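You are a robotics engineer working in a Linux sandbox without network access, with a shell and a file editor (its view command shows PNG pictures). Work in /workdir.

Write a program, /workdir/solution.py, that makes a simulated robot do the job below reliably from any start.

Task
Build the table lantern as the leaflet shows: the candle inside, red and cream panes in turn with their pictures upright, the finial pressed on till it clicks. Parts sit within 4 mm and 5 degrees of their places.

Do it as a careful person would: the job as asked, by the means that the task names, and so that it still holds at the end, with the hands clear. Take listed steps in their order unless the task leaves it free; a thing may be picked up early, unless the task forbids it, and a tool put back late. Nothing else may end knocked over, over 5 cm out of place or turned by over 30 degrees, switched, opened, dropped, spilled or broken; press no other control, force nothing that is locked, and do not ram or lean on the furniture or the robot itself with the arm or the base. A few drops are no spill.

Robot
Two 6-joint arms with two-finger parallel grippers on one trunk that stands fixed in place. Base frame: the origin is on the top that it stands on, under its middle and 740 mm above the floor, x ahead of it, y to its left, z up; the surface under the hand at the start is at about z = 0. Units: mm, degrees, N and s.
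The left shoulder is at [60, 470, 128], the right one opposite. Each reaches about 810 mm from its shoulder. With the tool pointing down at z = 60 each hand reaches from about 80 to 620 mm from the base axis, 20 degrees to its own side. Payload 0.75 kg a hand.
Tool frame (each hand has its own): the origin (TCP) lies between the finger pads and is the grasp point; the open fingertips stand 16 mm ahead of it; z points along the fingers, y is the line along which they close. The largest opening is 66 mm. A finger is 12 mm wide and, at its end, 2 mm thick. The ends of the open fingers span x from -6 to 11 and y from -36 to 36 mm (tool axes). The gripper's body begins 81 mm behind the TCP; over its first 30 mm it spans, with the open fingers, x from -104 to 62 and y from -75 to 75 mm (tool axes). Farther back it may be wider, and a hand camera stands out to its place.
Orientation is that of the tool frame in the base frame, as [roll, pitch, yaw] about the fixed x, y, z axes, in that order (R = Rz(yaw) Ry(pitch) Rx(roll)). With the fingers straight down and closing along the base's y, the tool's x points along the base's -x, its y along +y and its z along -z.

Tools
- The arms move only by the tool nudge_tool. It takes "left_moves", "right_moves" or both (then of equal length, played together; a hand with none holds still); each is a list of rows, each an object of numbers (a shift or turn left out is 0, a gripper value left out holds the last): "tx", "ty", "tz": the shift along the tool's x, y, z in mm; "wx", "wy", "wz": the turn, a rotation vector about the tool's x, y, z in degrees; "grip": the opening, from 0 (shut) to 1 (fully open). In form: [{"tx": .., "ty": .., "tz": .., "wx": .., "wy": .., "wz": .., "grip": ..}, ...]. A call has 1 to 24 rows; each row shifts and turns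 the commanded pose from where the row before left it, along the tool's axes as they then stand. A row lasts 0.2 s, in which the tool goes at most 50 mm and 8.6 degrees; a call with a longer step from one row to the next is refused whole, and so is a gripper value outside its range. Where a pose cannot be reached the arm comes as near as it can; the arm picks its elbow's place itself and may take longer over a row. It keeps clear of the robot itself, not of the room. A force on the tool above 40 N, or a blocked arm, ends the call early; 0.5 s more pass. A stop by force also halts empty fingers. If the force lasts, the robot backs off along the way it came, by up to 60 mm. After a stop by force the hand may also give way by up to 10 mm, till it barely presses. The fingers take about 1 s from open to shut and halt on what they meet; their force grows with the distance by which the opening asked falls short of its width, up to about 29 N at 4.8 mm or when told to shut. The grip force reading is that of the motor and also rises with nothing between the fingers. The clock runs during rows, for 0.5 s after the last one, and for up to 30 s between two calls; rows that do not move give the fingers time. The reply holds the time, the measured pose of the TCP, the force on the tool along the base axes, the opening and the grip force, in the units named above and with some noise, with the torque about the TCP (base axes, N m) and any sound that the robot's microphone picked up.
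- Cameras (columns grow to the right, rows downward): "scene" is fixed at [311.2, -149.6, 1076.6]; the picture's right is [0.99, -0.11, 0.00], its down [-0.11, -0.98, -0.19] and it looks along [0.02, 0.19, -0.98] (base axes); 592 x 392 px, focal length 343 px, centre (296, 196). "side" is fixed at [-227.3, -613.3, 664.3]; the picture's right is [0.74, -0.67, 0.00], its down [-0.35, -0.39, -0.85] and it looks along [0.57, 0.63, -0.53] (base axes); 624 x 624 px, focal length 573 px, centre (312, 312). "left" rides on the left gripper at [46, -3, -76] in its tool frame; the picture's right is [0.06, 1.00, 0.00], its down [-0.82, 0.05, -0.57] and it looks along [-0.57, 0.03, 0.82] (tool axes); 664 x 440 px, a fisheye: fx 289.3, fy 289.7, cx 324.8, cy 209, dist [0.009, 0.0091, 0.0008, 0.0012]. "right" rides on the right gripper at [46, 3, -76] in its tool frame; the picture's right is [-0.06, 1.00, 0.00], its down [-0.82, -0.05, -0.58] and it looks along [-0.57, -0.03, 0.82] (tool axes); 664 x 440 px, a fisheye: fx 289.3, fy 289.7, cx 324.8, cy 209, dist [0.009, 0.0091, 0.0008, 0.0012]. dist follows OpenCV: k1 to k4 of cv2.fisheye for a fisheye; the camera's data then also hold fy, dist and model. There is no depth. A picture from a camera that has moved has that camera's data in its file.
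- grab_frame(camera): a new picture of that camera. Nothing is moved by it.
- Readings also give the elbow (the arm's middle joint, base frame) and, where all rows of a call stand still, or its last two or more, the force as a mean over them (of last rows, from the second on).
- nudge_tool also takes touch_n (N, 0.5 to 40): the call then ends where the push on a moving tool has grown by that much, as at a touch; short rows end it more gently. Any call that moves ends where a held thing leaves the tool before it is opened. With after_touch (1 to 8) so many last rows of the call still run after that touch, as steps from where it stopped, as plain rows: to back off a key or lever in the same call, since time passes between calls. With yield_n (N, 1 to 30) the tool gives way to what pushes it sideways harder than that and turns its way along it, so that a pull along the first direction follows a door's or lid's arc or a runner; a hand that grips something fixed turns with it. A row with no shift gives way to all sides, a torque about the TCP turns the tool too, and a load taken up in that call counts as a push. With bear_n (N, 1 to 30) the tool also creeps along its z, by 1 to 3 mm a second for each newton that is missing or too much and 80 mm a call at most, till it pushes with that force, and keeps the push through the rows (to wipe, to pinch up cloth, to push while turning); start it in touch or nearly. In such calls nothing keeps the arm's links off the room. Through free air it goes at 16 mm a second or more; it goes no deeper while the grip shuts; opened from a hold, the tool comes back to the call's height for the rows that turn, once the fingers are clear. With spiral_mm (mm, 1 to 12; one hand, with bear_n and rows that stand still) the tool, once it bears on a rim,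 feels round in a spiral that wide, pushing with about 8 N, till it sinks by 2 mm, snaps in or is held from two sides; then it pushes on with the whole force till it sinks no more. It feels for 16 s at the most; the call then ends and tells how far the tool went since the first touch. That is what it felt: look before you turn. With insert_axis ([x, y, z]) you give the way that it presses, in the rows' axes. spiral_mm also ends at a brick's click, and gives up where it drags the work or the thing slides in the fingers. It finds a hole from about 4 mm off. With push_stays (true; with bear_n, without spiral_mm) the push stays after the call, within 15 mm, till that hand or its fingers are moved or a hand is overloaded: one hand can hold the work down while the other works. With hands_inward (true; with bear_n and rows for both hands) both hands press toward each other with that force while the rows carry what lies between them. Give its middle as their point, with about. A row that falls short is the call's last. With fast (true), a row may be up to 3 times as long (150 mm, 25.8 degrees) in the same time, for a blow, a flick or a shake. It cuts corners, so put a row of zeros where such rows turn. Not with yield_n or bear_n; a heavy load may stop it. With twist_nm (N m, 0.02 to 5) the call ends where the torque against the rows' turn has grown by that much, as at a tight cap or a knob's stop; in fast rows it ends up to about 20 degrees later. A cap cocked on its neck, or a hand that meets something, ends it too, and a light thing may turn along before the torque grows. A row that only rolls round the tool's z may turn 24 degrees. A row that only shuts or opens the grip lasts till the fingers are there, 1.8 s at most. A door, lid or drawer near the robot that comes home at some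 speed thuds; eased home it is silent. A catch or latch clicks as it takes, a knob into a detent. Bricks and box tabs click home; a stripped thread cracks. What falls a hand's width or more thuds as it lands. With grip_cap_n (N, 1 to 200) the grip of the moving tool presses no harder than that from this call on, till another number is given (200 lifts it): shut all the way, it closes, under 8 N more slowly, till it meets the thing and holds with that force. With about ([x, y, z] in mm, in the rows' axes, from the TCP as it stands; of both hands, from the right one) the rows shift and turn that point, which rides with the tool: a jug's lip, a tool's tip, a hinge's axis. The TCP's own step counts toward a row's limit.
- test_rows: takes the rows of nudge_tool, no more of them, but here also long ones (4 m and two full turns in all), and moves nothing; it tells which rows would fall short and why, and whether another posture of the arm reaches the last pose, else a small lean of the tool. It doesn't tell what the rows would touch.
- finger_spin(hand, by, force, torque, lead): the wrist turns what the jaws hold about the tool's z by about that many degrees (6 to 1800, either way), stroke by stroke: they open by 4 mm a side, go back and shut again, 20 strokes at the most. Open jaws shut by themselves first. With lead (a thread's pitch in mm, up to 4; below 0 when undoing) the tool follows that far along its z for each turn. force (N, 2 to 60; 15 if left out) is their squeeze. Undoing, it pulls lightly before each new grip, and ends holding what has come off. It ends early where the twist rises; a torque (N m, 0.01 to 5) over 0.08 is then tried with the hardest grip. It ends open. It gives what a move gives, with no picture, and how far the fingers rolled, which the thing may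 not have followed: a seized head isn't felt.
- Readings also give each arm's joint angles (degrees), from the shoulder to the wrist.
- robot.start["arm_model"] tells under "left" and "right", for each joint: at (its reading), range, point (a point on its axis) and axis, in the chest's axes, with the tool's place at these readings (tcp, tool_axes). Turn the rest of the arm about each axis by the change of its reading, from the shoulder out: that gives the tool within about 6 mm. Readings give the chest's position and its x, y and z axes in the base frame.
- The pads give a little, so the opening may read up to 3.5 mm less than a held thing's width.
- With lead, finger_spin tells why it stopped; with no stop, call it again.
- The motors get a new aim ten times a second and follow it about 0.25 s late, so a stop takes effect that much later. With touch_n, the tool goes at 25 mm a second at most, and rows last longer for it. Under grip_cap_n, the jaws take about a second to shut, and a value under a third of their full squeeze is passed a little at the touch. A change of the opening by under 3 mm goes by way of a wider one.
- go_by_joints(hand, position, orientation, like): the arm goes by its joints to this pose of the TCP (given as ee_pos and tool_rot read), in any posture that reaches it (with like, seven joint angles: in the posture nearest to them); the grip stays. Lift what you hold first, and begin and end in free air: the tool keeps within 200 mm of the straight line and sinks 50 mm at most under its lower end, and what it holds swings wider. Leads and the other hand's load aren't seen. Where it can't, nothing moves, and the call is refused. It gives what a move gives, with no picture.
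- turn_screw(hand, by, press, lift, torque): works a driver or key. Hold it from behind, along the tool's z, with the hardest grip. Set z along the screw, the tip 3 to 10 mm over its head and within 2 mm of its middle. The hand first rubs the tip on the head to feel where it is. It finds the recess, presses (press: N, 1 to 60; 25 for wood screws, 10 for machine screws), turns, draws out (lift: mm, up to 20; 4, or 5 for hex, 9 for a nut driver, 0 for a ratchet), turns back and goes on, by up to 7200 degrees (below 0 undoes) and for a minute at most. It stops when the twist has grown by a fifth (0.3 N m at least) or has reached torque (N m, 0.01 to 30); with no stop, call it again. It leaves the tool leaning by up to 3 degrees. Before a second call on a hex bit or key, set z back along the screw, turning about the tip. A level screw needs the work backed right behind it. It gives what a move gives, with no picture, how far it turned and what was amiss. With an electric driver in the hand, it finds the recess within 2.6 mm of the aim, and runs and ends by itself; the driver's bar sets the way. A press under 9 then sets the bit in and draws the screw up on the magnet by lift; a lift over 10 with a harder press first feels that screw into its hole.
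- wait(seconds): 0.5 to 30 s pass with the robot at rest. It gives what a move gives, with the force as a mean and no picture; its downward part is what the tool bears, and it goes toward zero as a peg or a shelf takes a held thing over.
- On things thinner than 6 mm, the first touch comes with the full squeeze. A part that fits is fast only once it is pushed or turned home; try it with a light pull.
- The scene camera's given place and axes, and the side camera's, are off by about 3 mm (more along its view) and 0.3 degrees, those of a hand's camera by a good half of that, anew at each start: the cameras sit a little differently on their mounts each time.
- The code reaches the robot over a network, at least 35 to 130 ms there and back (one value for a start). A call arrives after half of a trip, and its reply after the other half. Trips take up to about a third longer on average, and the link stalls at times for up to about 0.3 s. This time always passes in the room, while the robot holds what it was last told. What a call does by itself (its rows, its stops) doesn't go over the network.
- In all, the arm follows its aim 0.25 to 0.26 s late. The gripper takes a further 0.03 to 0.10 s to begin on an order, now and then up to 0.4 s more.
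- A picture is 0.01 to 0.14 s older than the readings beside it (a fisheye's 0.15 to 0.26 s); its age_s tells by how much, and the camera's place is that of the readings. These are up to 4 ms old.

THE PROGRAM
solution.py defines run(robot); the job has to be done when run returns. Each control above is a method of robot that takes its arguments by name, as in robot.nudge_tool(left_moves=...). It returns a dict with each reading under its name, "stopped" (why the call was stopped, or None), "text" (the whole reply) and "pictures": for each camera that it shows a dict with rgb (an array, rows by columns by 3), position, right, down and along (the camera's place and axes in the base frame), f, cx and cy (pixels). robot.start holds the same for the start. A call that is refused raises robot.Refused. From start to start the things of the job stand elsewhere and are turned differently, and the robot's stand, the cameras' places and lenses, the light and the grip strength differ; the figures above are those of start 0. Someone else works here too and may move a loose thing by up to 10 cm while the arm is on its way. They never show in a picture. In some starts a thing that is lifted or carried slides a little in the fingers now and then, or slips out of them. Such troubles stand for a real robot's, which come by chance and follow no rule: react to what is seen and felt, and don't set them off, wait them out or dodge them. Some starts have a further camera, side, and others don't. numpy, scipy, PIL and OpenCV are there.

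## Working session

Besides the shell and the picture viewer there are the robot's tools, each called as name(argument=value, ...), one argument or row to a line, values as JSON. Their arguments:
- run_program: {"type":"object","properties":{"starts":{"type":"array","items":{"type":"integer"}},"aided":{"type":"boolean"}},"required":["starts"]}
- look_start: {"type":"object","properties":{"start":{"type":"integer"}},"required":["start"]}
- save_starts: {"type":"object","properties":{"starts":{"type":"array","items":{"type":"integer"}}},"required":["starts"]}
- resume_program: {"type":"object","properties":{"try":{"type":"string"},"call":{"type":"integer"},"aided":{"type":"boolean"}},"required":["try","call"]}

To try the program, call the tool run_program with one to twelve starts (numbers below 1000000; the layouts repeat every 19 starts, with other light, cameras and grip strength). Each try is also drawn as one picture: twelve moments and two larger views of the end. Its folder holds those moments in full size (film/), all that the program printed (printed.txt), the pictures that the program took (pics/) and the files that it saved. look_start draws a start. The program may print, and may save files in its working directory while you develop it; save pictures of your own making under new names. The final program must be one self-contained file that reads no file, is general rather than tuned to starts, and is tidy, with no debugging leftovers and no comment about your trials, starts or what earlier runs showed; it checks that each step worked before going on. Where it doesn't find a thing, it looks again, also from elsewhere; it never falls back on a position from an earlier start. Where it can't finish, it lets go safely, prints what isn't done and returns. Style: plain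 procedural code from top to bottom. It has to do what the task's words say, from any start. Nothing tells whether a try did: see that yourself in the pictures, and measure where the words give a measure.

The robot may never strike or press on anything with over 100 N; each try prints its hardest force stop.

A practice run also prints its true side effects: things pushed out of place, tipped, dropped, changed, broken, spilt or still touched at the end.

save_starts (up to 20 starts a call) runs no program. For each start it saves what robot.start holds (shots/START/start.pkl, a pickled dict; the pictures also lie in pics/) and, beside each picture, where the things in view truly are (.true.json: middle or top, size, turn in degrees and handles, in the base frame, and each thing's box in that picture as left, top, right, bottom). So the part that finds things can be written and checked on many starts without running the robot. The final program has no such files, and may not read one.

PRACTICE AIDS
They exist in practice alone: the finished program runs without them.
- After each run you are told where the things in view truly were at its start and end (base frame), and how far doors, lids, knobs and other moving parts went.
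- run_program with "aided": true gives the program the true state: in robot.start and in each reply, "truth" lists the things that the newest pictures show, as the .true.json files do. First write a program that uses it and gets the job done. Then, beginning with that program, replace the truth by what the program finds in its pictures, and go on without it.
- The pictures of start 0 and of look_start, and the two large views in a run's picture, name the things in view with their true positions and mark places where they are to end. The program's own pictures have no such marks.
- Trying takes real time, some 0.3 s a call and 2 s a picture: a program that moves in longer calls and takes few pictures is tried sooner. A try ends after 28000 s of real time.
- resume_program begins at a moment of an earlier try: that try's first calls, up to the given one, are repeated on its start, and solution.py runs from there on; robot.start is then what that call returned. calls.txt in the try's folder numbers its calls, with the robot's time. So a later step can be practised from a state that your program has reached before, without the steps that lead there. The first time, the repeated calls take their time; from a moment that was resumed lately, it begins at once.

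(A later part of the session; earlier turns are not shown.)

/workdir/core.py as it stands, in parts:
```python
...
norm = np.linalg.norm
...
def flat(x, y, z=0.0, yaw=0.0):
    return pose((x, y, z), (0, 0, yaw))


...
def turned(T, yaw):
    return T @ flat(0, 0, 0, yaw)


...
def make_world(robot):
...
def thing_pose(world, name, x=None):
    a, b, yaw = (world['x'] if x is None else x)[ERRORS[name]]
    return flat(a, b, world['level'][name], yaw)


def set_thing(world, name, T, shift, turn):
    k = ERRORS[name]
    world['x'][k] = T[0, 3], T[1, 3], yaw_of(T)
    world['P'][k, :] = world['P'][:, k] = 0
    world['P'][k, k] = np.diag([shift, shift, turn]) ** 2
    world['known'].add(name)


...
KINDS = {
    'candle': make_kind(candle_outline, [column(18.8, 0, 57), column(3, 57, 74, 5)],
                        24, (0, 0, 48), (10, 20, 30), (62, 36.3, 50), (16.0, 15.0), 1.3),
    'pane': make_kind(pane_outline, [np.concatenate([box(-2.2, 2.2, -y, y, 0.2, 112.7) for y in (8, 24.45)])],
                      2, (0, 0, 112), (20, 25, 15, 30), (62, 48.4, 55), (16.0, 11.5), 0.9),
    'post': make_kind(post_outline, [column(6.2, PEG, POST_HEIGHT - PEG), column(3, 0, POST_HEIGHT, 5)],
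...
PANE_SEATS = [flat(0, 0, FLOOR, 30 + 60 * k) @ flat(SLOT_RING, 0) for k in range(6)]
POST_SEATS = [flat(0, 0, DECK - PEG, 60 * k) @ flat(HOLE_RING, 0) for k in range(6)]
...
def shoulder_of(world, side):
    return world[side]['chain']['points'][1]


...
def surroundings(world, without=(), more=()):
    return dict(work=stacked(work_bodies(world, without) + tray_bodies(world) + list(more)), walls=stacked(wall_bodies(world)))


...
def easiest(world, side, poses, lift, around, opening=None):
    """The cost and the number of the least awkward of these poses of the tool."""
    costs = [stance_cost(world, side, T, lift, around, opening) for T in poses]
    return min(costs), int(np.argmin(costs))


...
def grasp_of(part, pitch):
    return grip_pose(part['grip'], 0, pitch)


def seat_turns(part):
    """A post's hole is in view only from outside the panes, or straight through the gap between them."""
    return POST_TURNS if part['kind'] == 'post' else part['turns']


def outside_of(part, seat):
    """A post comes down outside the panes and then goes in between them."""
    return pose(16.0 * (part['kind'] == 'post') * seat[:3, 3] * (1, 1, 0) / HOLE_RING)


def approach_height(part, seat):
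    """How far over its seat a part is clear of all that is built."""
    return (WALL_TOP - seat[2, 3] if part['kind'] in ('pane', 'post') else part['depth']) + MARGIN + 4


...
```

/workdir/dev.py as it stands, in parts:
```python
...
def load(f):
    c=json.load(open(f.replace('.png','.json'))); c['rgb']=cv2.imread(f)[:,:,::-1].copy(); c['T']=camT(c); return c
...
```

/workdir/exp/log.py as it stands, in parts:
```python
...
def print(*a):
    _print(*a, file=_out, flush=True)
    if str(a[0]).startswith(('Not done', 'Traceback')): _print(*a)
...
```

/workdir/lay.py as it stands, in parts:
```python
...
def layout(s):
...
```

View /workdir/runs/018_start2/film.png

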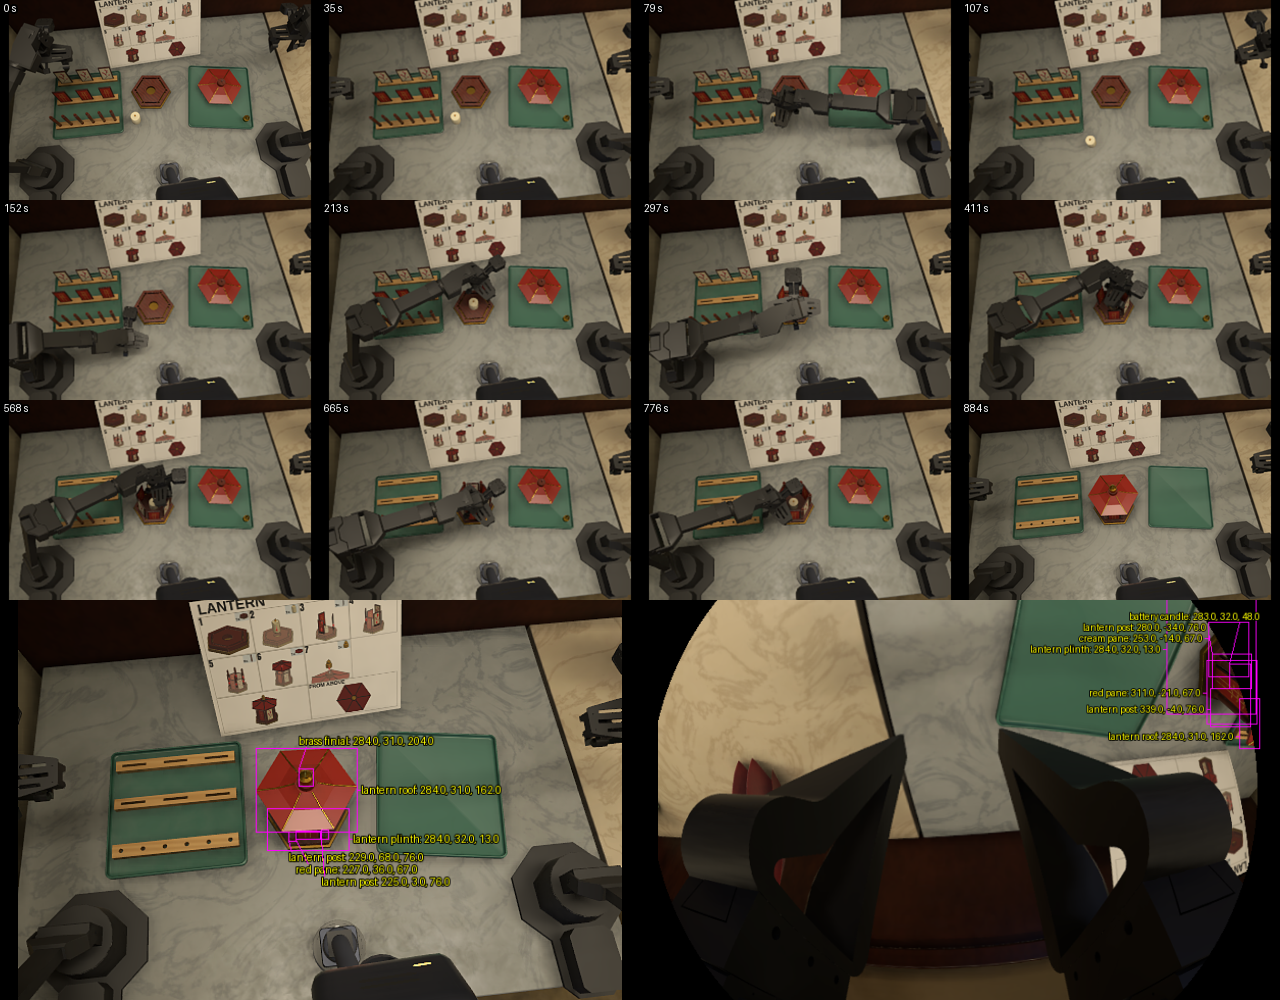

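```bash
cd /workdir && awk '/== mount finial/{f=1} f' runs/018_start0/log.txt | cut -c1-190 | head -40; awk '/== mount post 1/{f=1} f' runs/018_start0/log.txt | cut -c1-190 | head -34; grep -E "survey|plan" runs/018_start13/log.txt | cut -c1-900| head -8
```

```text
 896.7 == mount finial
 896.7  plan finial {'cost': 1.41, 'side': 'right', 'grasp': 10, 'first': 0.0, 'second': 30.0}
 898.9   grip right 42 42.0
 903.4   travel right [ 192. -184.   98.] [4.16 1.05 0.66] [ 70.  -5. 122.  -9.  59.  75.]
     fit 133 finial 0.79 182 [-0.6  -1.66 -0.54  0.38 -0.16 -0.01]
     fit 134 finial 0.70 190 [ 0.65 -0.04 -1.07 -0.3   0.36 -0.  ]
 913.4   settle [1.38 2.15 5.71] [ 0.8  -0.31  0.34]
 915.0   grip right 0 23.5
Trouble: the finial slipped out of the fingers.
 916.7 == mount finial
 916.7 locate finial
 917.6 !! stopped in row 2 (right hand): the held thing left the tool; the commanded pose is now the measured one | None [[0.6, -0.2, 0.0], [0.5, 0.3, 3.2]] [22.4, 0.0]
Trouble: the right arm was held up (stopped in row 2 (right hand): the held thing left the tool; the commanded pose is now the measured one).
 917.6 == mount finial
 917.6 locate finial
 921.2   travel right [ 270. -470.  268.] [ 0.68  0.3  -1.29] [ -1. -34. 114.   3.  90.  -2.]
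 921.2 TRUE move brass finial [193.0, -185.0, 25.0] 65.0 -> [186.0, -179.0, 28.0] 90.0 33
 921.2 confirm finial [ 185.  -182.5]
 924.8   travel right [ 173. -211.  141.] [  0.13  -0.66 -11.98] [ 65. -19. 131.   3.  55.  -1.]
     fit 136 finial 0.60 184 [-0.15  0.32 -4.08  0.29 -0.5  -0.  ]
 926.0  plan finial {'cost': 0.5, 'side': 'right', 'grasp': 10, 'first': 15.0, 'second': 30.0}
 929.0   grip right 42 42.5
 932.0   travel right [ 187. -172.   92.] [-2.46 -2.67 -8.43] [ 71.  -3. 123.  -7.  56.  61.]
     fit 137 finial 0.45 182 [ 2.04 -6.45  0.91 -1.09  0.15 -0.04]
Trouble: the finial is not where it was.
 933.1 == mount finial
 933.1 locate finial
 936.9   travel right [ 270. -470.  268.] [-2.32  0.46  0.21] [ -1. -35. 114.   4.  90.  -2.]
 936.9 confirm finial [ 185.  -182.5]
 940.6   travel right [ 173. -211.  141.] [-1.24  0.73 -4.29] [ 66. -21. 130.   3.  55.  -1.]
     fit 139 finial 0.62 184 [-0.35 -0.01 -3.91  0.04 -0.28 -0.  ]
 941.8  plan finial {'cost': 0.52, 'side': 'right', 'grasp': 10, 'first': 15.0, 'second': 30.0}
 944.2   grip right 42 42.5
 947.1   travel right [ 187. -173.   92.] [1.11 2.82 0.32] [ 71.  -4. 122.  -7.  55.  61.]
     fit 140 finial 0.49 182 [ 2.83 -5.42 -1.58 -0.99  0.04 -0.04]
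Trouble: the finial is not where it was.
 948.2 == mount finial
 948.2 locate finial
 951.9   travel right [ 270. -470.  268.] [-1.18  0.17 -2.32] [ -1. -35. 115.   3.  90.  -1.]
 951.9 confirm finial [ 185.  -182.5]
 519.8 == mount post 1
 519.8  plan post 1 {'cost': 0.39, 'side': 'left', 'grasp': 28, 'first': 285.0, 'second': 0.0}
 522.0   grip left 30 30.6
 524.0   travel left [239. 148. 202.] [-0.08  0.86  1.17] [ 57. -15. 116.   8.  51. -20.]
     fit 73 rack 1.00 91 [ 0.08 -0.15  0.17  0.05 -0.04 -0.08]
     fit 73 post 0.49 84 [-0.36 -0.4  -0.05  0.29 -0.08 -0.02]
Trouble: the post 1 is not where it was.
 525.2 == mount post 1
 525.2  plan post 1 {'cost': 0.39, 'side': 'left', 'grasp': 28, 'first': 285.0, 'second': 0.0}
 526.9   grip left 30 30.6
 528.0   travel left [239. 148. 202.] [-0.08  1.14 -1.72] [ 57. -14. 116.   8.  51. -20.]
     fit 74 rack 1.00 96 [ 0.31  0.25  0.34  0.09 -0.07  0.  ]
     fit 74 post 0.51 85 [-0.35  0.04 -0.08  0.37  0.11 -0.01]
Trouble: the post 1 is not where it was.
 529.2 == mount post 1
 529.2  plan post 1 {'cost': 0.39, 'side': 'left', 'grasp': 28, 'first': 285.0, 'second': 0.0}
 531.0   grip left 30 30.6
 532.0   travel left [239. 148. 202.] [ 0.01  0.45 -0.71] [ 57. -14. 116.   8.  52. -20.]
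     fit 75 rack 1.00 93 [-0.09  0.14  0.06  0.08  0.01 -0.01]
     fit 75 post 0.54 85 [-0.28  0.07 -0.12  0.33 -0.13 -0.01]
Trouble: the post 1 is not where it was.
 533.2 == mount post 1
 533.2  plan post 1 {'cost': 0.39, 'side': 'left', 'grasp': 28, 'first': 285.0, 'second': 0.0}
 535.0   grip left 30 30.6
 536.1   travel left [239. 148. 202.] [-0.87 -0.44  2.19] [ 57. -15. 115.   9.  51. -20.]
     fit 76 rack 1.00 89 [ 0.03  0.09  0.16  0.05 -0.02 -0.01]
     fit 76 post 0.57 82 [-0.24 -0.41 -0.15  0.27 -0.04 -0.01]
     fit 77 rack 0.99 105 [-0.34  0.1   0.29  0.07  0.01  0.06]
     fit 77 post 0.60 95 [-0.58  0.69 -0.02  0.65  0.08 -0.01]
 544.7   settle [ 0.15 -0.63 -0.49] [ 0.26 -0.04 -0.24]
 546.3   grip left 0 11.4
     fit 78 post 0.54 131 [ 0.85 -1.82  0.68 -0.9  -0.9  -0.01]
 553.0   travel left [137.  56. 281.] [-1.8   0.41 -3.86] [80. -5. 92. -1. 65.  1.]
     fit 79 post 0.78 129 [ 0.47 -0.84  0.36 -0.3  -0.64 -0.  ]
  68.4 survey [   0.58   -0.15    0.15    0.95   -0.98    1.24    1.65    0.31    1.04   -0.08    0.09    0.02   -0.26    0.05   -0.47   -0.12    0.13   -0.05   -0.15    0.02   -0.06   -2.49    3.87    2.89
  68.4  plan finial {'cost': 0.55, 'side': 'right', 'grasp': 10, 'first': 345.0, 'second': 75.0}
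  68.4  plan candle {'cost': 0.0, 'side': 'right', 'grasp': 10, 'first': 45.0, 'second': 75.0}
 106.0  plan red pane 2 {'cost': 0.72, 'side': 'left', 'grasp': 20, 'first': 0.0, 'second': 0.0}
 164.0  plan red pane 1 {'cost': inf}
 164.0  plan red pane 1 {'cost': inf}
 164.0  plan red pane 1 {'cost': inf}
 164.0  plan red pane 1 {'cost': inf}
```

```bash
cd /workdir && python3 lg.py 018_start0 3 2.5 133:200,0,450,200 134:200,0,450,200 136:200,0,450,200 73:260,0,400,200 77:260,0,400,200 78:260,0,400,200
```

```text
(no output)
```

View /workdir/v/a.png

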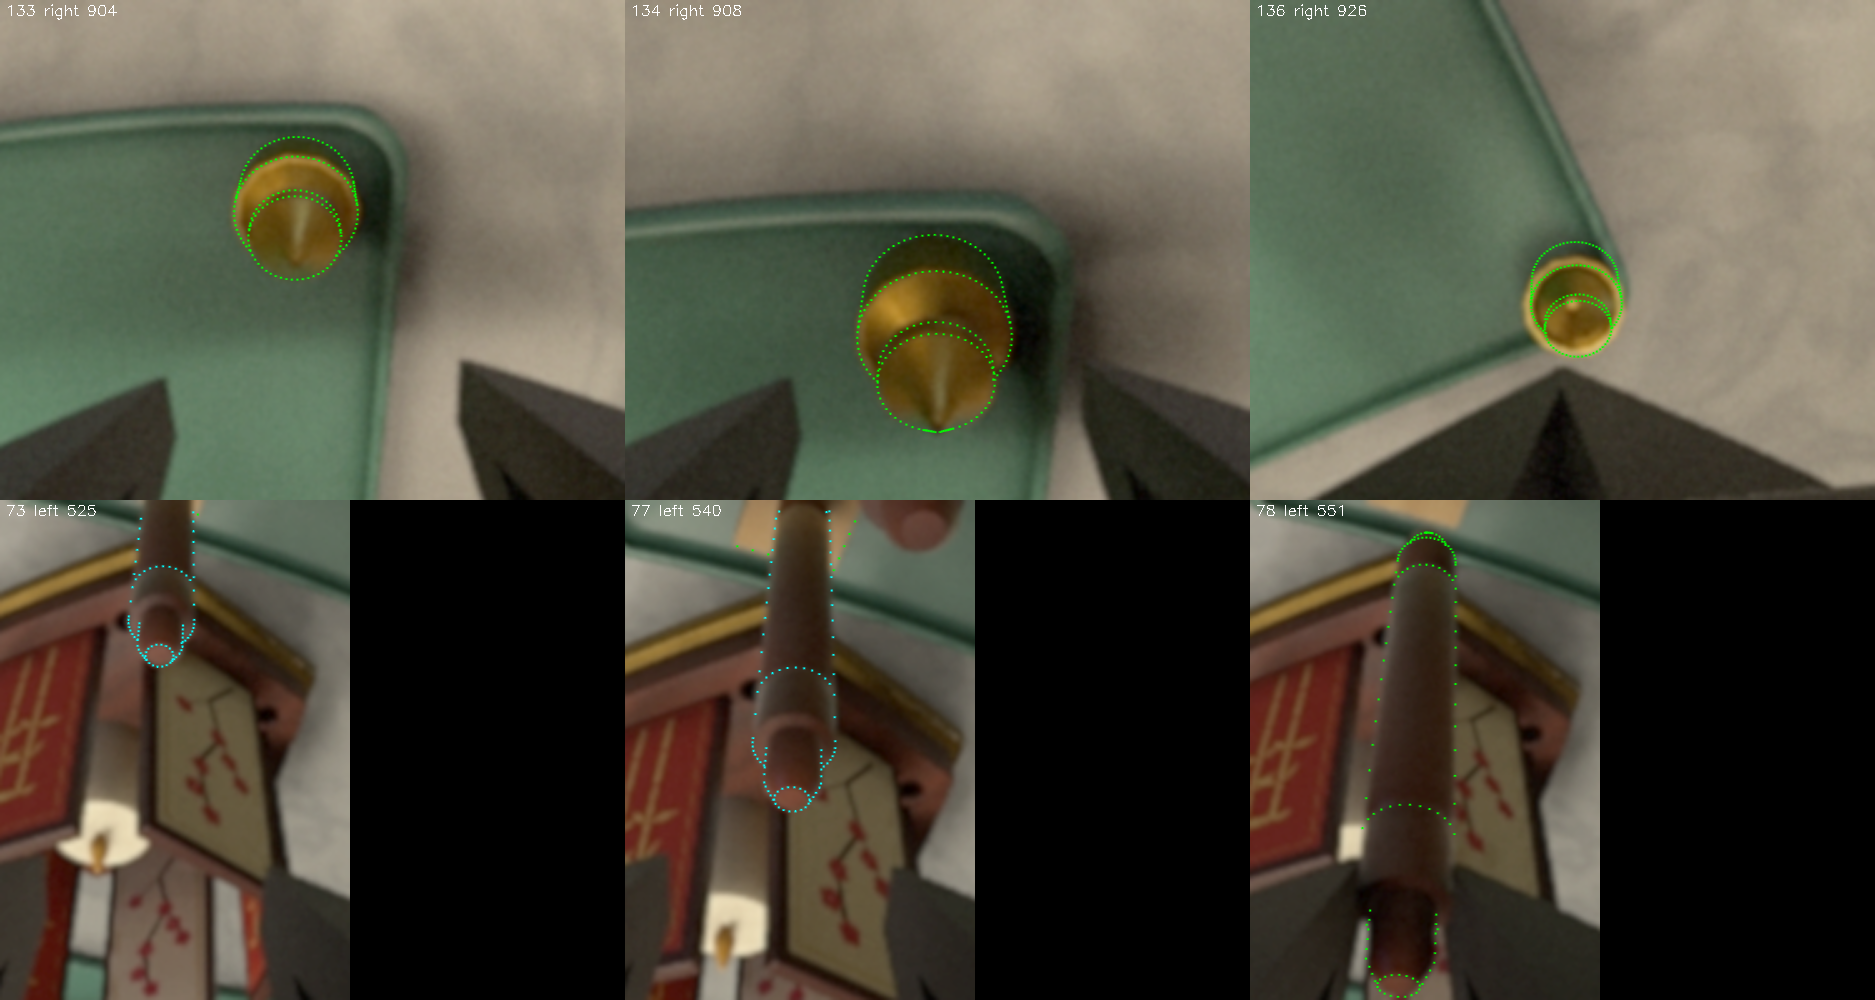

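```bash
cd /workdir && awk '$0 ~ /91[3-8]\.[0-9]/' runs/018_start0/calls.txt | cut -c1-260 | head; tail -3 runs/018_start0/calls.txt | cut -c1-300; cat > t9.py <<'EOF'
from lay import *
import core
s=int(sys.argv[1])
st=pickle.load(open(f'shots/{s}/start.pkl','rb'));L=layout(s)
class R: start=st
for x,y in [(197,-17),(200,15),(220,15),(240,15),(255,15),(185,15)]:
  out=[]
  for yaw in (0,15,30,45):
    w=make_world(R)
    for n in('plinth','rack','roof'): set_thing(w,n,L[n],1,1)
    w['tray']=L['rack']@flat(-17,-538);w['leaflet']=L['rack']@flat(160,-250)
    set_thing(w,'plinth',flat(x,y,0,yaw),1,1)
    P=thing_pose(w,'plinth');around=surroundings(w);row=[]
    for kind,seats in(('pane',PANE_SEATS),('post',POST_SEATS)):
        part=dict(KINDS[kind],kind=kind);worst=0
        for seat in seats:
            c=min(0.25*r+easiest(w,'left',[P@outside_of(part,seat)@turned(seat,t)@grasp_of(part,p) for t in seat_turns(part)],approach_height(part,seat)+10,around)[0] for r,p in enumerate(part['pitches']))
            worst=max(worst,c)
        row.append('%.1f'%worst)
    out.append('/'.join(row))
  print(x,y,'left %.0f'%norm(np.array([x,y])-shoulder_of(w,'left')[:2]),out)
EOF
python3 t9.py 13
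```

```text
661 913.4 s nudge_tool
662 915.0 s nudge_tool
663 916.7 s nudge_tool
664 917.6 s nudge_tool
708 994.0 s wait
709 994.1 s grab_frame
710 997.8 s nudge_tool
197 -17 left 506 ['1.5/inf', '1.2/inf', '1.6/inf', 'inf/inf']
200 15 left 476 ['0.4/0.4', '0.5/0.4', '0.5/0.5', '0.3/0.4']
220 15 left 482 ['0.4/0.4', '0.3/0.5', '0.3/0.5', '0.5/0.3']
240 15 left 489 ['0.6/0.4', '0.4/0.6', '0.4/0.6', '0.7/0.4']
255 15 left 495 ['1.7/0.5', '0.6/0.7', '0.6/0.7', '1.0/0.5']
185 15 left 472 ['1.3/0.5', '0.7/0.9', '0.4/0.5', '0.3/0.4']
```

```bash
cd /workdir; wc -l src/*.py exp/log.py; cat src/a_*.py src/b_*.py src/c_*.py
```

```text
  108 src/a_geom.py
   68 src/b_cam.py
  174 src/c_fit.py
  173 src/d_parts.py
   72 src/e_kin.py
  207 src/f_arm.py
  105 src/g_find.py
  151 src/h_room.py
  199 src/i_plan.py
  239 src/j_look.py
  428 src/k_job.py
   79 exp/log.py
 2003 total
"""Builds the table lantern: candle, red panes, cream panes, posts, roof, finial.

Poses are 4 x 4 matrices in mm; small motions are 6-vectors of a shift (mm) and a
rotation vector (degrees). A part's own frame has its origin in the middle of its foot.
"""
import cv2
import numpy as np
from scipy import ndimage
from scipy.spatial import ConvexHull
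from scipy.spatial.transform import Rotation

inv = np.linalg.inv
norm = np.linalg.norm
DEG = np.pi / 180


# ---------------------------------------------------------------- poses

def pose(shift=(0, 0, 0), turn=(0, 0, 0)):
    T = np.eye(4)
    T[:3, :3] = cv2.Rodrigues(np.array(turn, float) * DEG)[0]
    T[:3, 3] = shift
    return T


def flat(x, y, z=0.0, yaw=0.0):
    return pose((x, y, z), (0, 0, yaw))


def from_axes(axes, origin):
    u, _, v = np.linalg.svd(np.array(axes, float).T)
    T = pose(origin)
    T[:3, :3] = u @ v
    return T


def turn_of(R):
    return Rotation.from_matrix(R[:3, :3]).as_rotvec(degrees=True)


def motion(T):
    return np.r_[T[:3, 3], turn_of(T)]


def gap(A, B):
    """The shift and turn, in base axes, that take pose B to pose A."""
    return np.r_[A[:3, 3] - B[:3, 3], turn_of(A[:3, :3] @ B[:3, :3].T)]


def moved(T, d):
    """Pose T shifted and turned about its own origin by d, in base axes."""
    out = pose(T[:3, 3] + d[:3], d[3:])
    out[:3, :3] = out[:3, :3] @ T[:3, :3]
    return out


def raised(T, dz):
    return pose((0, 0, dz)) @ T


def turned(T, yaw):
    return T @ flat(0, 0, 0, yaw)


def apply(T, points):
    return np.asarray(points, float) @ T[:3, :3].T + T[:3, 3]


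def yaw_of(T):
    return np.arctan2(T[1, 0], T[0, 0]) / DEG


def lean_of(T):
    return np.arccos(np.clip(T[2, 2], -1, 1)) / DEG


def wrap(angle, period=360.0):
    return (angle + period / 2) % period - period / 2


def ring(radius, z, count=6, first=0.0):
    a = (first + np.arange(count) * 360.0 / count) * DEG
    return np.c_[radius * np.cos(a), radius * np.sin(a), np.full(count, float(z))]


def box(x0, x1, y0, y1, z0, z1):
    return np.array([(x, y, z) for x in (x0, x1) for y in (y0, y1) for z in (z0, z1)], float)


def solid(corners):
    """The planes (normal, offset) of a convex body."""
    return np.unique(ConvexHull(corners).equations.round(5), axis=0)


def hidden(eye, points, bodies):
    """Which points have one of the bodies, each (planes, pose), between them and the eye."""
    out = np.zeros(len(points), bool)
    for planes, T in bodies:
        planes = planes @ inv(T)
        start = planes[:, :3] @ eye + planes[:, 3]
        rate = (points - eye) @ planes[:, :3].T
        t = -start / np.where(np.abs(rate) < 1e-9, 1e-9, rate)
        enter = np.where(rate < 0, t, 0).max(1)
        leave = np.where(rate >= 0, t, 1).min(1)
        out |= (enter < leave) & (enter < 1)
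    return out


# ---------------------------------------------------------------- cameras

GAMMA = 2.2


def make_view(picture):
    """A picture with its lens and its camera's pose as given."""
    light = cv2.GaussianBlur((np.asarray(picture['rgb'], np.float32) / 255) ** GAMMA, (0, 0), 0.6)
    view = dict(T=from_axes([picture['right'], picture['down'], picture['along']], picture['position']),
                f=np.array([picture['f'], picture.get('fy', picture['f'])], float),
                centre=np.array([picture['cx'], picture['cy']], float),
                fisheye=picture.get('model') == 'fisheye', dist=np.array(picture.get('dist', [0.0] * 4), float),
                light=light, rgb=255 * light ** (1 / GAMMA), blocks=[])
    return view


def bent(view, angle):
    k, a2 = view['dist'], angle * angle
    return 1 + a2 * (k[0] + a2 * (k[1] + a2 * (k[2] + a2 * k[3])))


def project(view, points):
    X = (points - view['T'][:3, 3]) @ view['T'][:3, :3]
    if view['fisheye']:
        r = np.hypot(X[..., 0], X[..., 1]) + 1e-9
        angle = np.arctan2(r, X[..., 2])
        scale = angle * bent(view, angle) / r
    else:
        scale = 1 / np.maximum(X[..., 2], 1e-3)
    return X[..., :2] * scale[..., None] * view['f'] + view['centre']


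def rays(view, pixels):
    xy = (np.asarray(pixels, float) - view['centre']) / view['f']
    r = norm(xy, axis=-1) + 1e-9
    angle = r if view['fisheye'] else np.arctan(r)
    if view['fisheye']:
        for _ in range(6):
            angle = r / bent(view, angle)
    d = np.concatenate([xy * (np.sin(angle) / r)[..., None], np.cos(angle)[..., None]], -1)
    return d @ view['T'][:3, :3].T


def on_level(view, pixels, z):
    d = rays(view, pixels)
    return view['T'][:3, 3] + d * ((z - view['T'][2, 3]) / np.minimum(d[..., 2], -1e-3))[..., None]


def in_picture(view, pixels, margin=4):
    rows, columns = view['rgb'].shape[:2]
    inside = ((pixels > margin) & (pixels < (columns - 1 - margin, rows - 1 - margin))).all(-1)
    if view['fisheye']:
        inside &= norm(pixels - view['centre'], axis=-1) < 0.49 * columns - margin
    return inside


def in_sight(view, points, bodies=()):
    return in_picture(view, project(view, points)) & ~hidden(view['T'][:3, 3], points, view['blocks'] + list(bodies))


def sample(image, pixels):
    shape = pixels.shape[:-1]
    grid = pixels.reshape(-1, 2).astype(np.float32)
    grid = np.concatenate([grid, np.zeros((-len(grid) % 1000 or 1000, 2), np.float32)]).reshape(-1, 1000, 2)
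    values = cv2.remap(image, grid, None, cv2.INTER_LINEAR, borderMode=cv2.BORDER_REPLICATE)
    return values.reshape((-1,) + image.shape[2:])[:int(np.prod(shape))].reshape(shape + image.shape[2:])


# ---------------------------------------------------------------- fitting outlines to pictures
# An outline is a function of the eye's place in the part's frame. It gives the visible edges as
# rows of nine numbers: a point, the edge's direction there, and a direction towards its darker
# side (zero where either side may be the darker).

def edge_line(a, b, dark=(0, 0, 0), step=2.5, trim=1.5):
    a, b = np.array(a, float), np.array(b, float)
    length = norm(b - a)
    count = max(1, int(round((length - 2 * trim) / step)) + 1)
    at = np.linspace(trim, length - trim, count) if count > 1 else np.array([length / 2])
    along = (b - a) / length
    return np.c_[a + at[:, None] * along, np.tile(np.r_[along, dark], (count, 1))]


def edge_circle(radius, z, count, dark=0.0):
    """dark is 1 where the outside is the darker, -1 where the inside is."""
    out = ring(1, 0, count)
    return np.c_[ring(radius, z, count), ring(1, 0, count, 90), dark * out]


def placed_edges(T, edges):
    R = T[:3, :3].T
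    return np.c_[apply(T, edges[:, :3]), edges[:, 3:6] @ R, edges[:, 6:9] @ R]


def visible_edges(view, outline, T, bodies):
    edges = outline(apply(inv(T), view['T'][:3, 3]))
    return edges[in_sight(view, apply(T, edges[:, :3]), bodies)]


def drawn_edges(view, edges, T):
    """Pixels of the edges, their normals in the picture, and the sign of the step in brightness."""
    edges = placed_edges(T, edges)
    pixels = project(view, edges[:, :3])
    along = project(view, edges[:, :3] + 0.2 * edges[:, 3:6]) - pixels
    normal = np.c_[-along[:, 1], along[:, 0]] / (norm(along, axis=1)[:, None] + 1e-9)
    dark = project(view, edges[:, :3] + 0.2 * edges[:, 6:9]) - pixels
    return pixels, normal, -np.sign((dark * normal).sum(1).round(6))


def edge_profiles(view, pixels, normal, sign, reach):
    """How clear an edge there is at each half pixel along the normals, from 0 to 1."""
    offsets = np.arange(-2 * np.ceil(reach) - 2, 2 * np.ceil(reach) + 3) / 2
    across = np.c_[normal[:, 1], -normal[:, 0]]
    line = pixels[:, None] + offsets[None, :, None] * normal[:, None]
    light = sum(sample(view['light'], line + k * across[:, None]) for k in (-1, 0, 1)) / 3
    step = light[:, 2:] - light[:, :-2]
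    size = np.where(sign[:, None] * step.sum(2) < 0, 0.0, norm(step, axis=2))
    colour = 255 * light ** (1 / GAMMA)
    contrast = norm(colour[:, 2:] - colour[:, :-2], axis=2)
    level = 3.0 + 0.07 * colour[:, 1:-1].mean(2)
    return offsets[1:-1], size, contrast ** 2 / (contrast ** 2 + level ** 2)


def nearest_edges(view, pixels, normal, sign, reach):
    """Offset along the normal and clearness of the best edge within reach of each pixel."""
    offsets, size, clear = edge_profiles(view, pixels, normal, sign, reach)
    peak = (size[:, 1:-1] >= size[:, :-2]) & (size[:, 1:-1] > size[:, 2:])
    worth = peak * clear[:, 1:-1] * np.exp(-0.5 * (offsets[1:-1] / (0.8 * reach)) ** 2)
    k, rows = worth.argmax(1) + 1, np.arange(len(pixels))
    a, b, c = size[rows, k - 1], size[rows, k], size[rows, k + 1]
    fine = np.clip(0.5 * (c - a) / np.maximum(2 * b - a - c, 1e-6), -0.5, 0.5)
    found = worth.max(1) > 0
    return offsets[k] + 0.5 * fine, np.where(found & (clear[rows, k] > 0.25), clear[rows, k], 0.0)


def pixel_rates(view, edges, T, normal):
    """How far each edge moves along its normal for each of six small motions of the part."""
    points = apply(T, edges[:, :3])
    here = project(view, points)
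    slope = np.stack([((project(view, points + 0.1 * e) - here) * normal).sum(1) / 0.1 for e in np.eye(3)], 1)
    return np.c_[slope, np.cross(points - T[:3, 3], slope) * DEG]


def ridge_maps(view):
    """For each of twelve directions, how clear an edge across it each pixel has, plain and signed."""
    if 'ridges' not in view:
        rgb = cv2.GaussianBlur(view['rgb'], (0, 0), 0.5)
        gx, gy = cv2.Sobel(rgb, -1, 1, 0, scale=0.125), cv2.Sobel(rgb, -1, 0, 1, scale=0.125)
        xx, xy, yy = (gx * gx).sum(2), (gx * gy).sum(2), (gy * gy).sum(2)
        level = (4.0 + 0.08 * rgb.mean(2)) ** 2
        plain, rising, falling = [], [], []
        for a in np.arange(12) * 15 * DEG:
            c, s = np.float32(np.cos(a)), np.float32(np.sin(a))
            across = c * c * xx + 2 * c * s * xy + s * s * yy
            clear = np.maximum(across - 2 * (xx + yy - across), 0) / (xx + yy + level)
            up = c * gx.sum(2) + s * gy.sum(2) > 0
            plain.append(clear)
            rising.append(clear * up)
            falling.append(clear * ~up)
        view['ridges'] = np.array([falling, plain, rising], np.float32)
    return view['ridges']


def edge_scores(view, pixels, normal, sign):
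    """Mean clearness of edges for many tries at once; pixels is tries by edges by 2."""
    maps = ridge_maps(view)
    k = np.round(np.arctan2(normal[:, 1], normal[:, 0]) / DEG / 15).astype(int) % 24
    kind = (np.where(k < 12, sign, -sign) + 1).astype(int)
    column = np.clip(pixels[..., 0] + 0.5, 0, maps.shape[3] - 1).astype(int)
    row = np.clip(pixels[..., 1] + 0.5, 0, maps.shape[2] - 1).astype(int)
    return maps[kind, k % 12, row, column].mean(-1)


def rough_poses(view, outline, T, spread, bodies, keep=4, tries=6000):
    """The best few of many poses around T. The columns of spread are motions of one sigma."""
    edges = visible_edges(view, outline, T, bodies)
    if len(edges) < 12:
        return [T]
    edges = edges[np.linspace(0, len(edges) - 1, min(len(edges), 160)).astype(int)]
    pixels, normal, sign = drawn_edges(view, edges, T)
    rate = np.stack([pixel_rates(view, edges, T, np.tile(e, (len(edges), 1))) @ spread for e in np.eye(2)], 1)
    sizes, axes = np.linalg.eigh(np.einsum('nak,nal->kl', rate, rate) / len(edges))
    finer = axes * np.minimum(1, 1.5 / np.sqrt(np.maximum(sizes, 1e-9)))
    random = np.random.default_rng(0)
    z = random.standard_normal((tries, spread.shape[1])) * 1.2
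    z[0] = 0
    for width in (2.0, 1.0, 0.5, 0.0):
        score = edge_scores(view, pixels + np.einsum('nak,tk->tna', rate, z), normal, sign)
        z = z[np.argsort(-(score - 0.004 * (z * z).sum(1)))]
        if width:
            z = np.r_[z[:60], np.repeat(z[:60], 25, 0) + width * random.standard_normal((1500, len(sizes))) @ finer.T]
    best = []
    for candidate in z[:600]:
        if all(norm(rate @ (candidate - other), axis=1).mean() > 2.5 for other in best):
            best.append(candidate)
            if len(best) == keep:
                break
    return [moved(T, spread @ b) for b in best]


def refine(views, outline, T, prior, spread, bodies, reaches=(3.5, 2.5, 1.8, 1.5)):
    """Pulls the outline onto the pictures' edges. Gives the pose, the share of edges met and more."""
    z = np.linalg.lstsq(spread, gap(T, prior), rcond=None)[0]
    result = dict(T=T, share=0.0, count=0, score=0.0, spread=spread)
    for reach in reaches:
        rates, offsets, clear = [], [], []
        for view in views:
            edges = visible_edges(view, outline, T, bodies)
            if len(edges):
                pixels, normal, sign = drawn_edges(view, edges, T)
                offset, clearness = nearest_edges(view, pixels, normal, sign, reach)
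                rates.append(pixel_rates(view, edges, T, normal) @ spread)
                offsets.append(offset)
                clear.append(clearness)
        if sum(map(len, offsets)) < 8:
            return result
        rates, offsets, clear = np.concatenate(rates), np.concatenate(offsets), np.concatenate(clear)
        step = np.zeros(len(z))
        for cut in (1.3 * reach, reach, 0.8 * reach):
            weight = clear * np.maximum(1 - ((offsets - rates @ step) / cut) ** 2, 0) ** 2
            knowledge = (rates.T * weight) @ rates + np.eye(len(z))
            step = np.linalg.solve(knowledge, (rates.T * weight) @ offsets - z)
        z = z + step
        T = moved(prior, spread @ z)
    met = clear * np.exp(-0.5 * ((offsets - rates @ step) / 0.7) ** 2)
    return dict(T=T, share=(met > 0.25).mean(), count=len(met), score=met.mean() - 0.004 * z @ z,
                spread=spread @ np.linalg.cholesky(inv(knowledge)))


def fit(views, outline, T, spread, bodies=(), search=True):
    """The pose near T at which the outline best meets the pictures' edges."""
    starts = [T] + (rough_poses(views[0], outline, T, spread, bodies) if search else [])
    return max((refine(views, outline, start, T, spread, bodies) for start in starts), key=lambda r: r['score'])


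def spread_of(shift, turn, T=None, about=None):
    """Motions of one sigma of the part at T: shifts along the base axes, turns about a point."""
    spread = np.diag(np.r_[np.broadcast_to(shift, 3), np.broadcast_to(turn, 3)].astype(float))
    if about is not None:
        spread[:3, 3:] = np.cross(spread[3:, 3:].T * DEG, T[:3, 3] - about).T
    return spread
```

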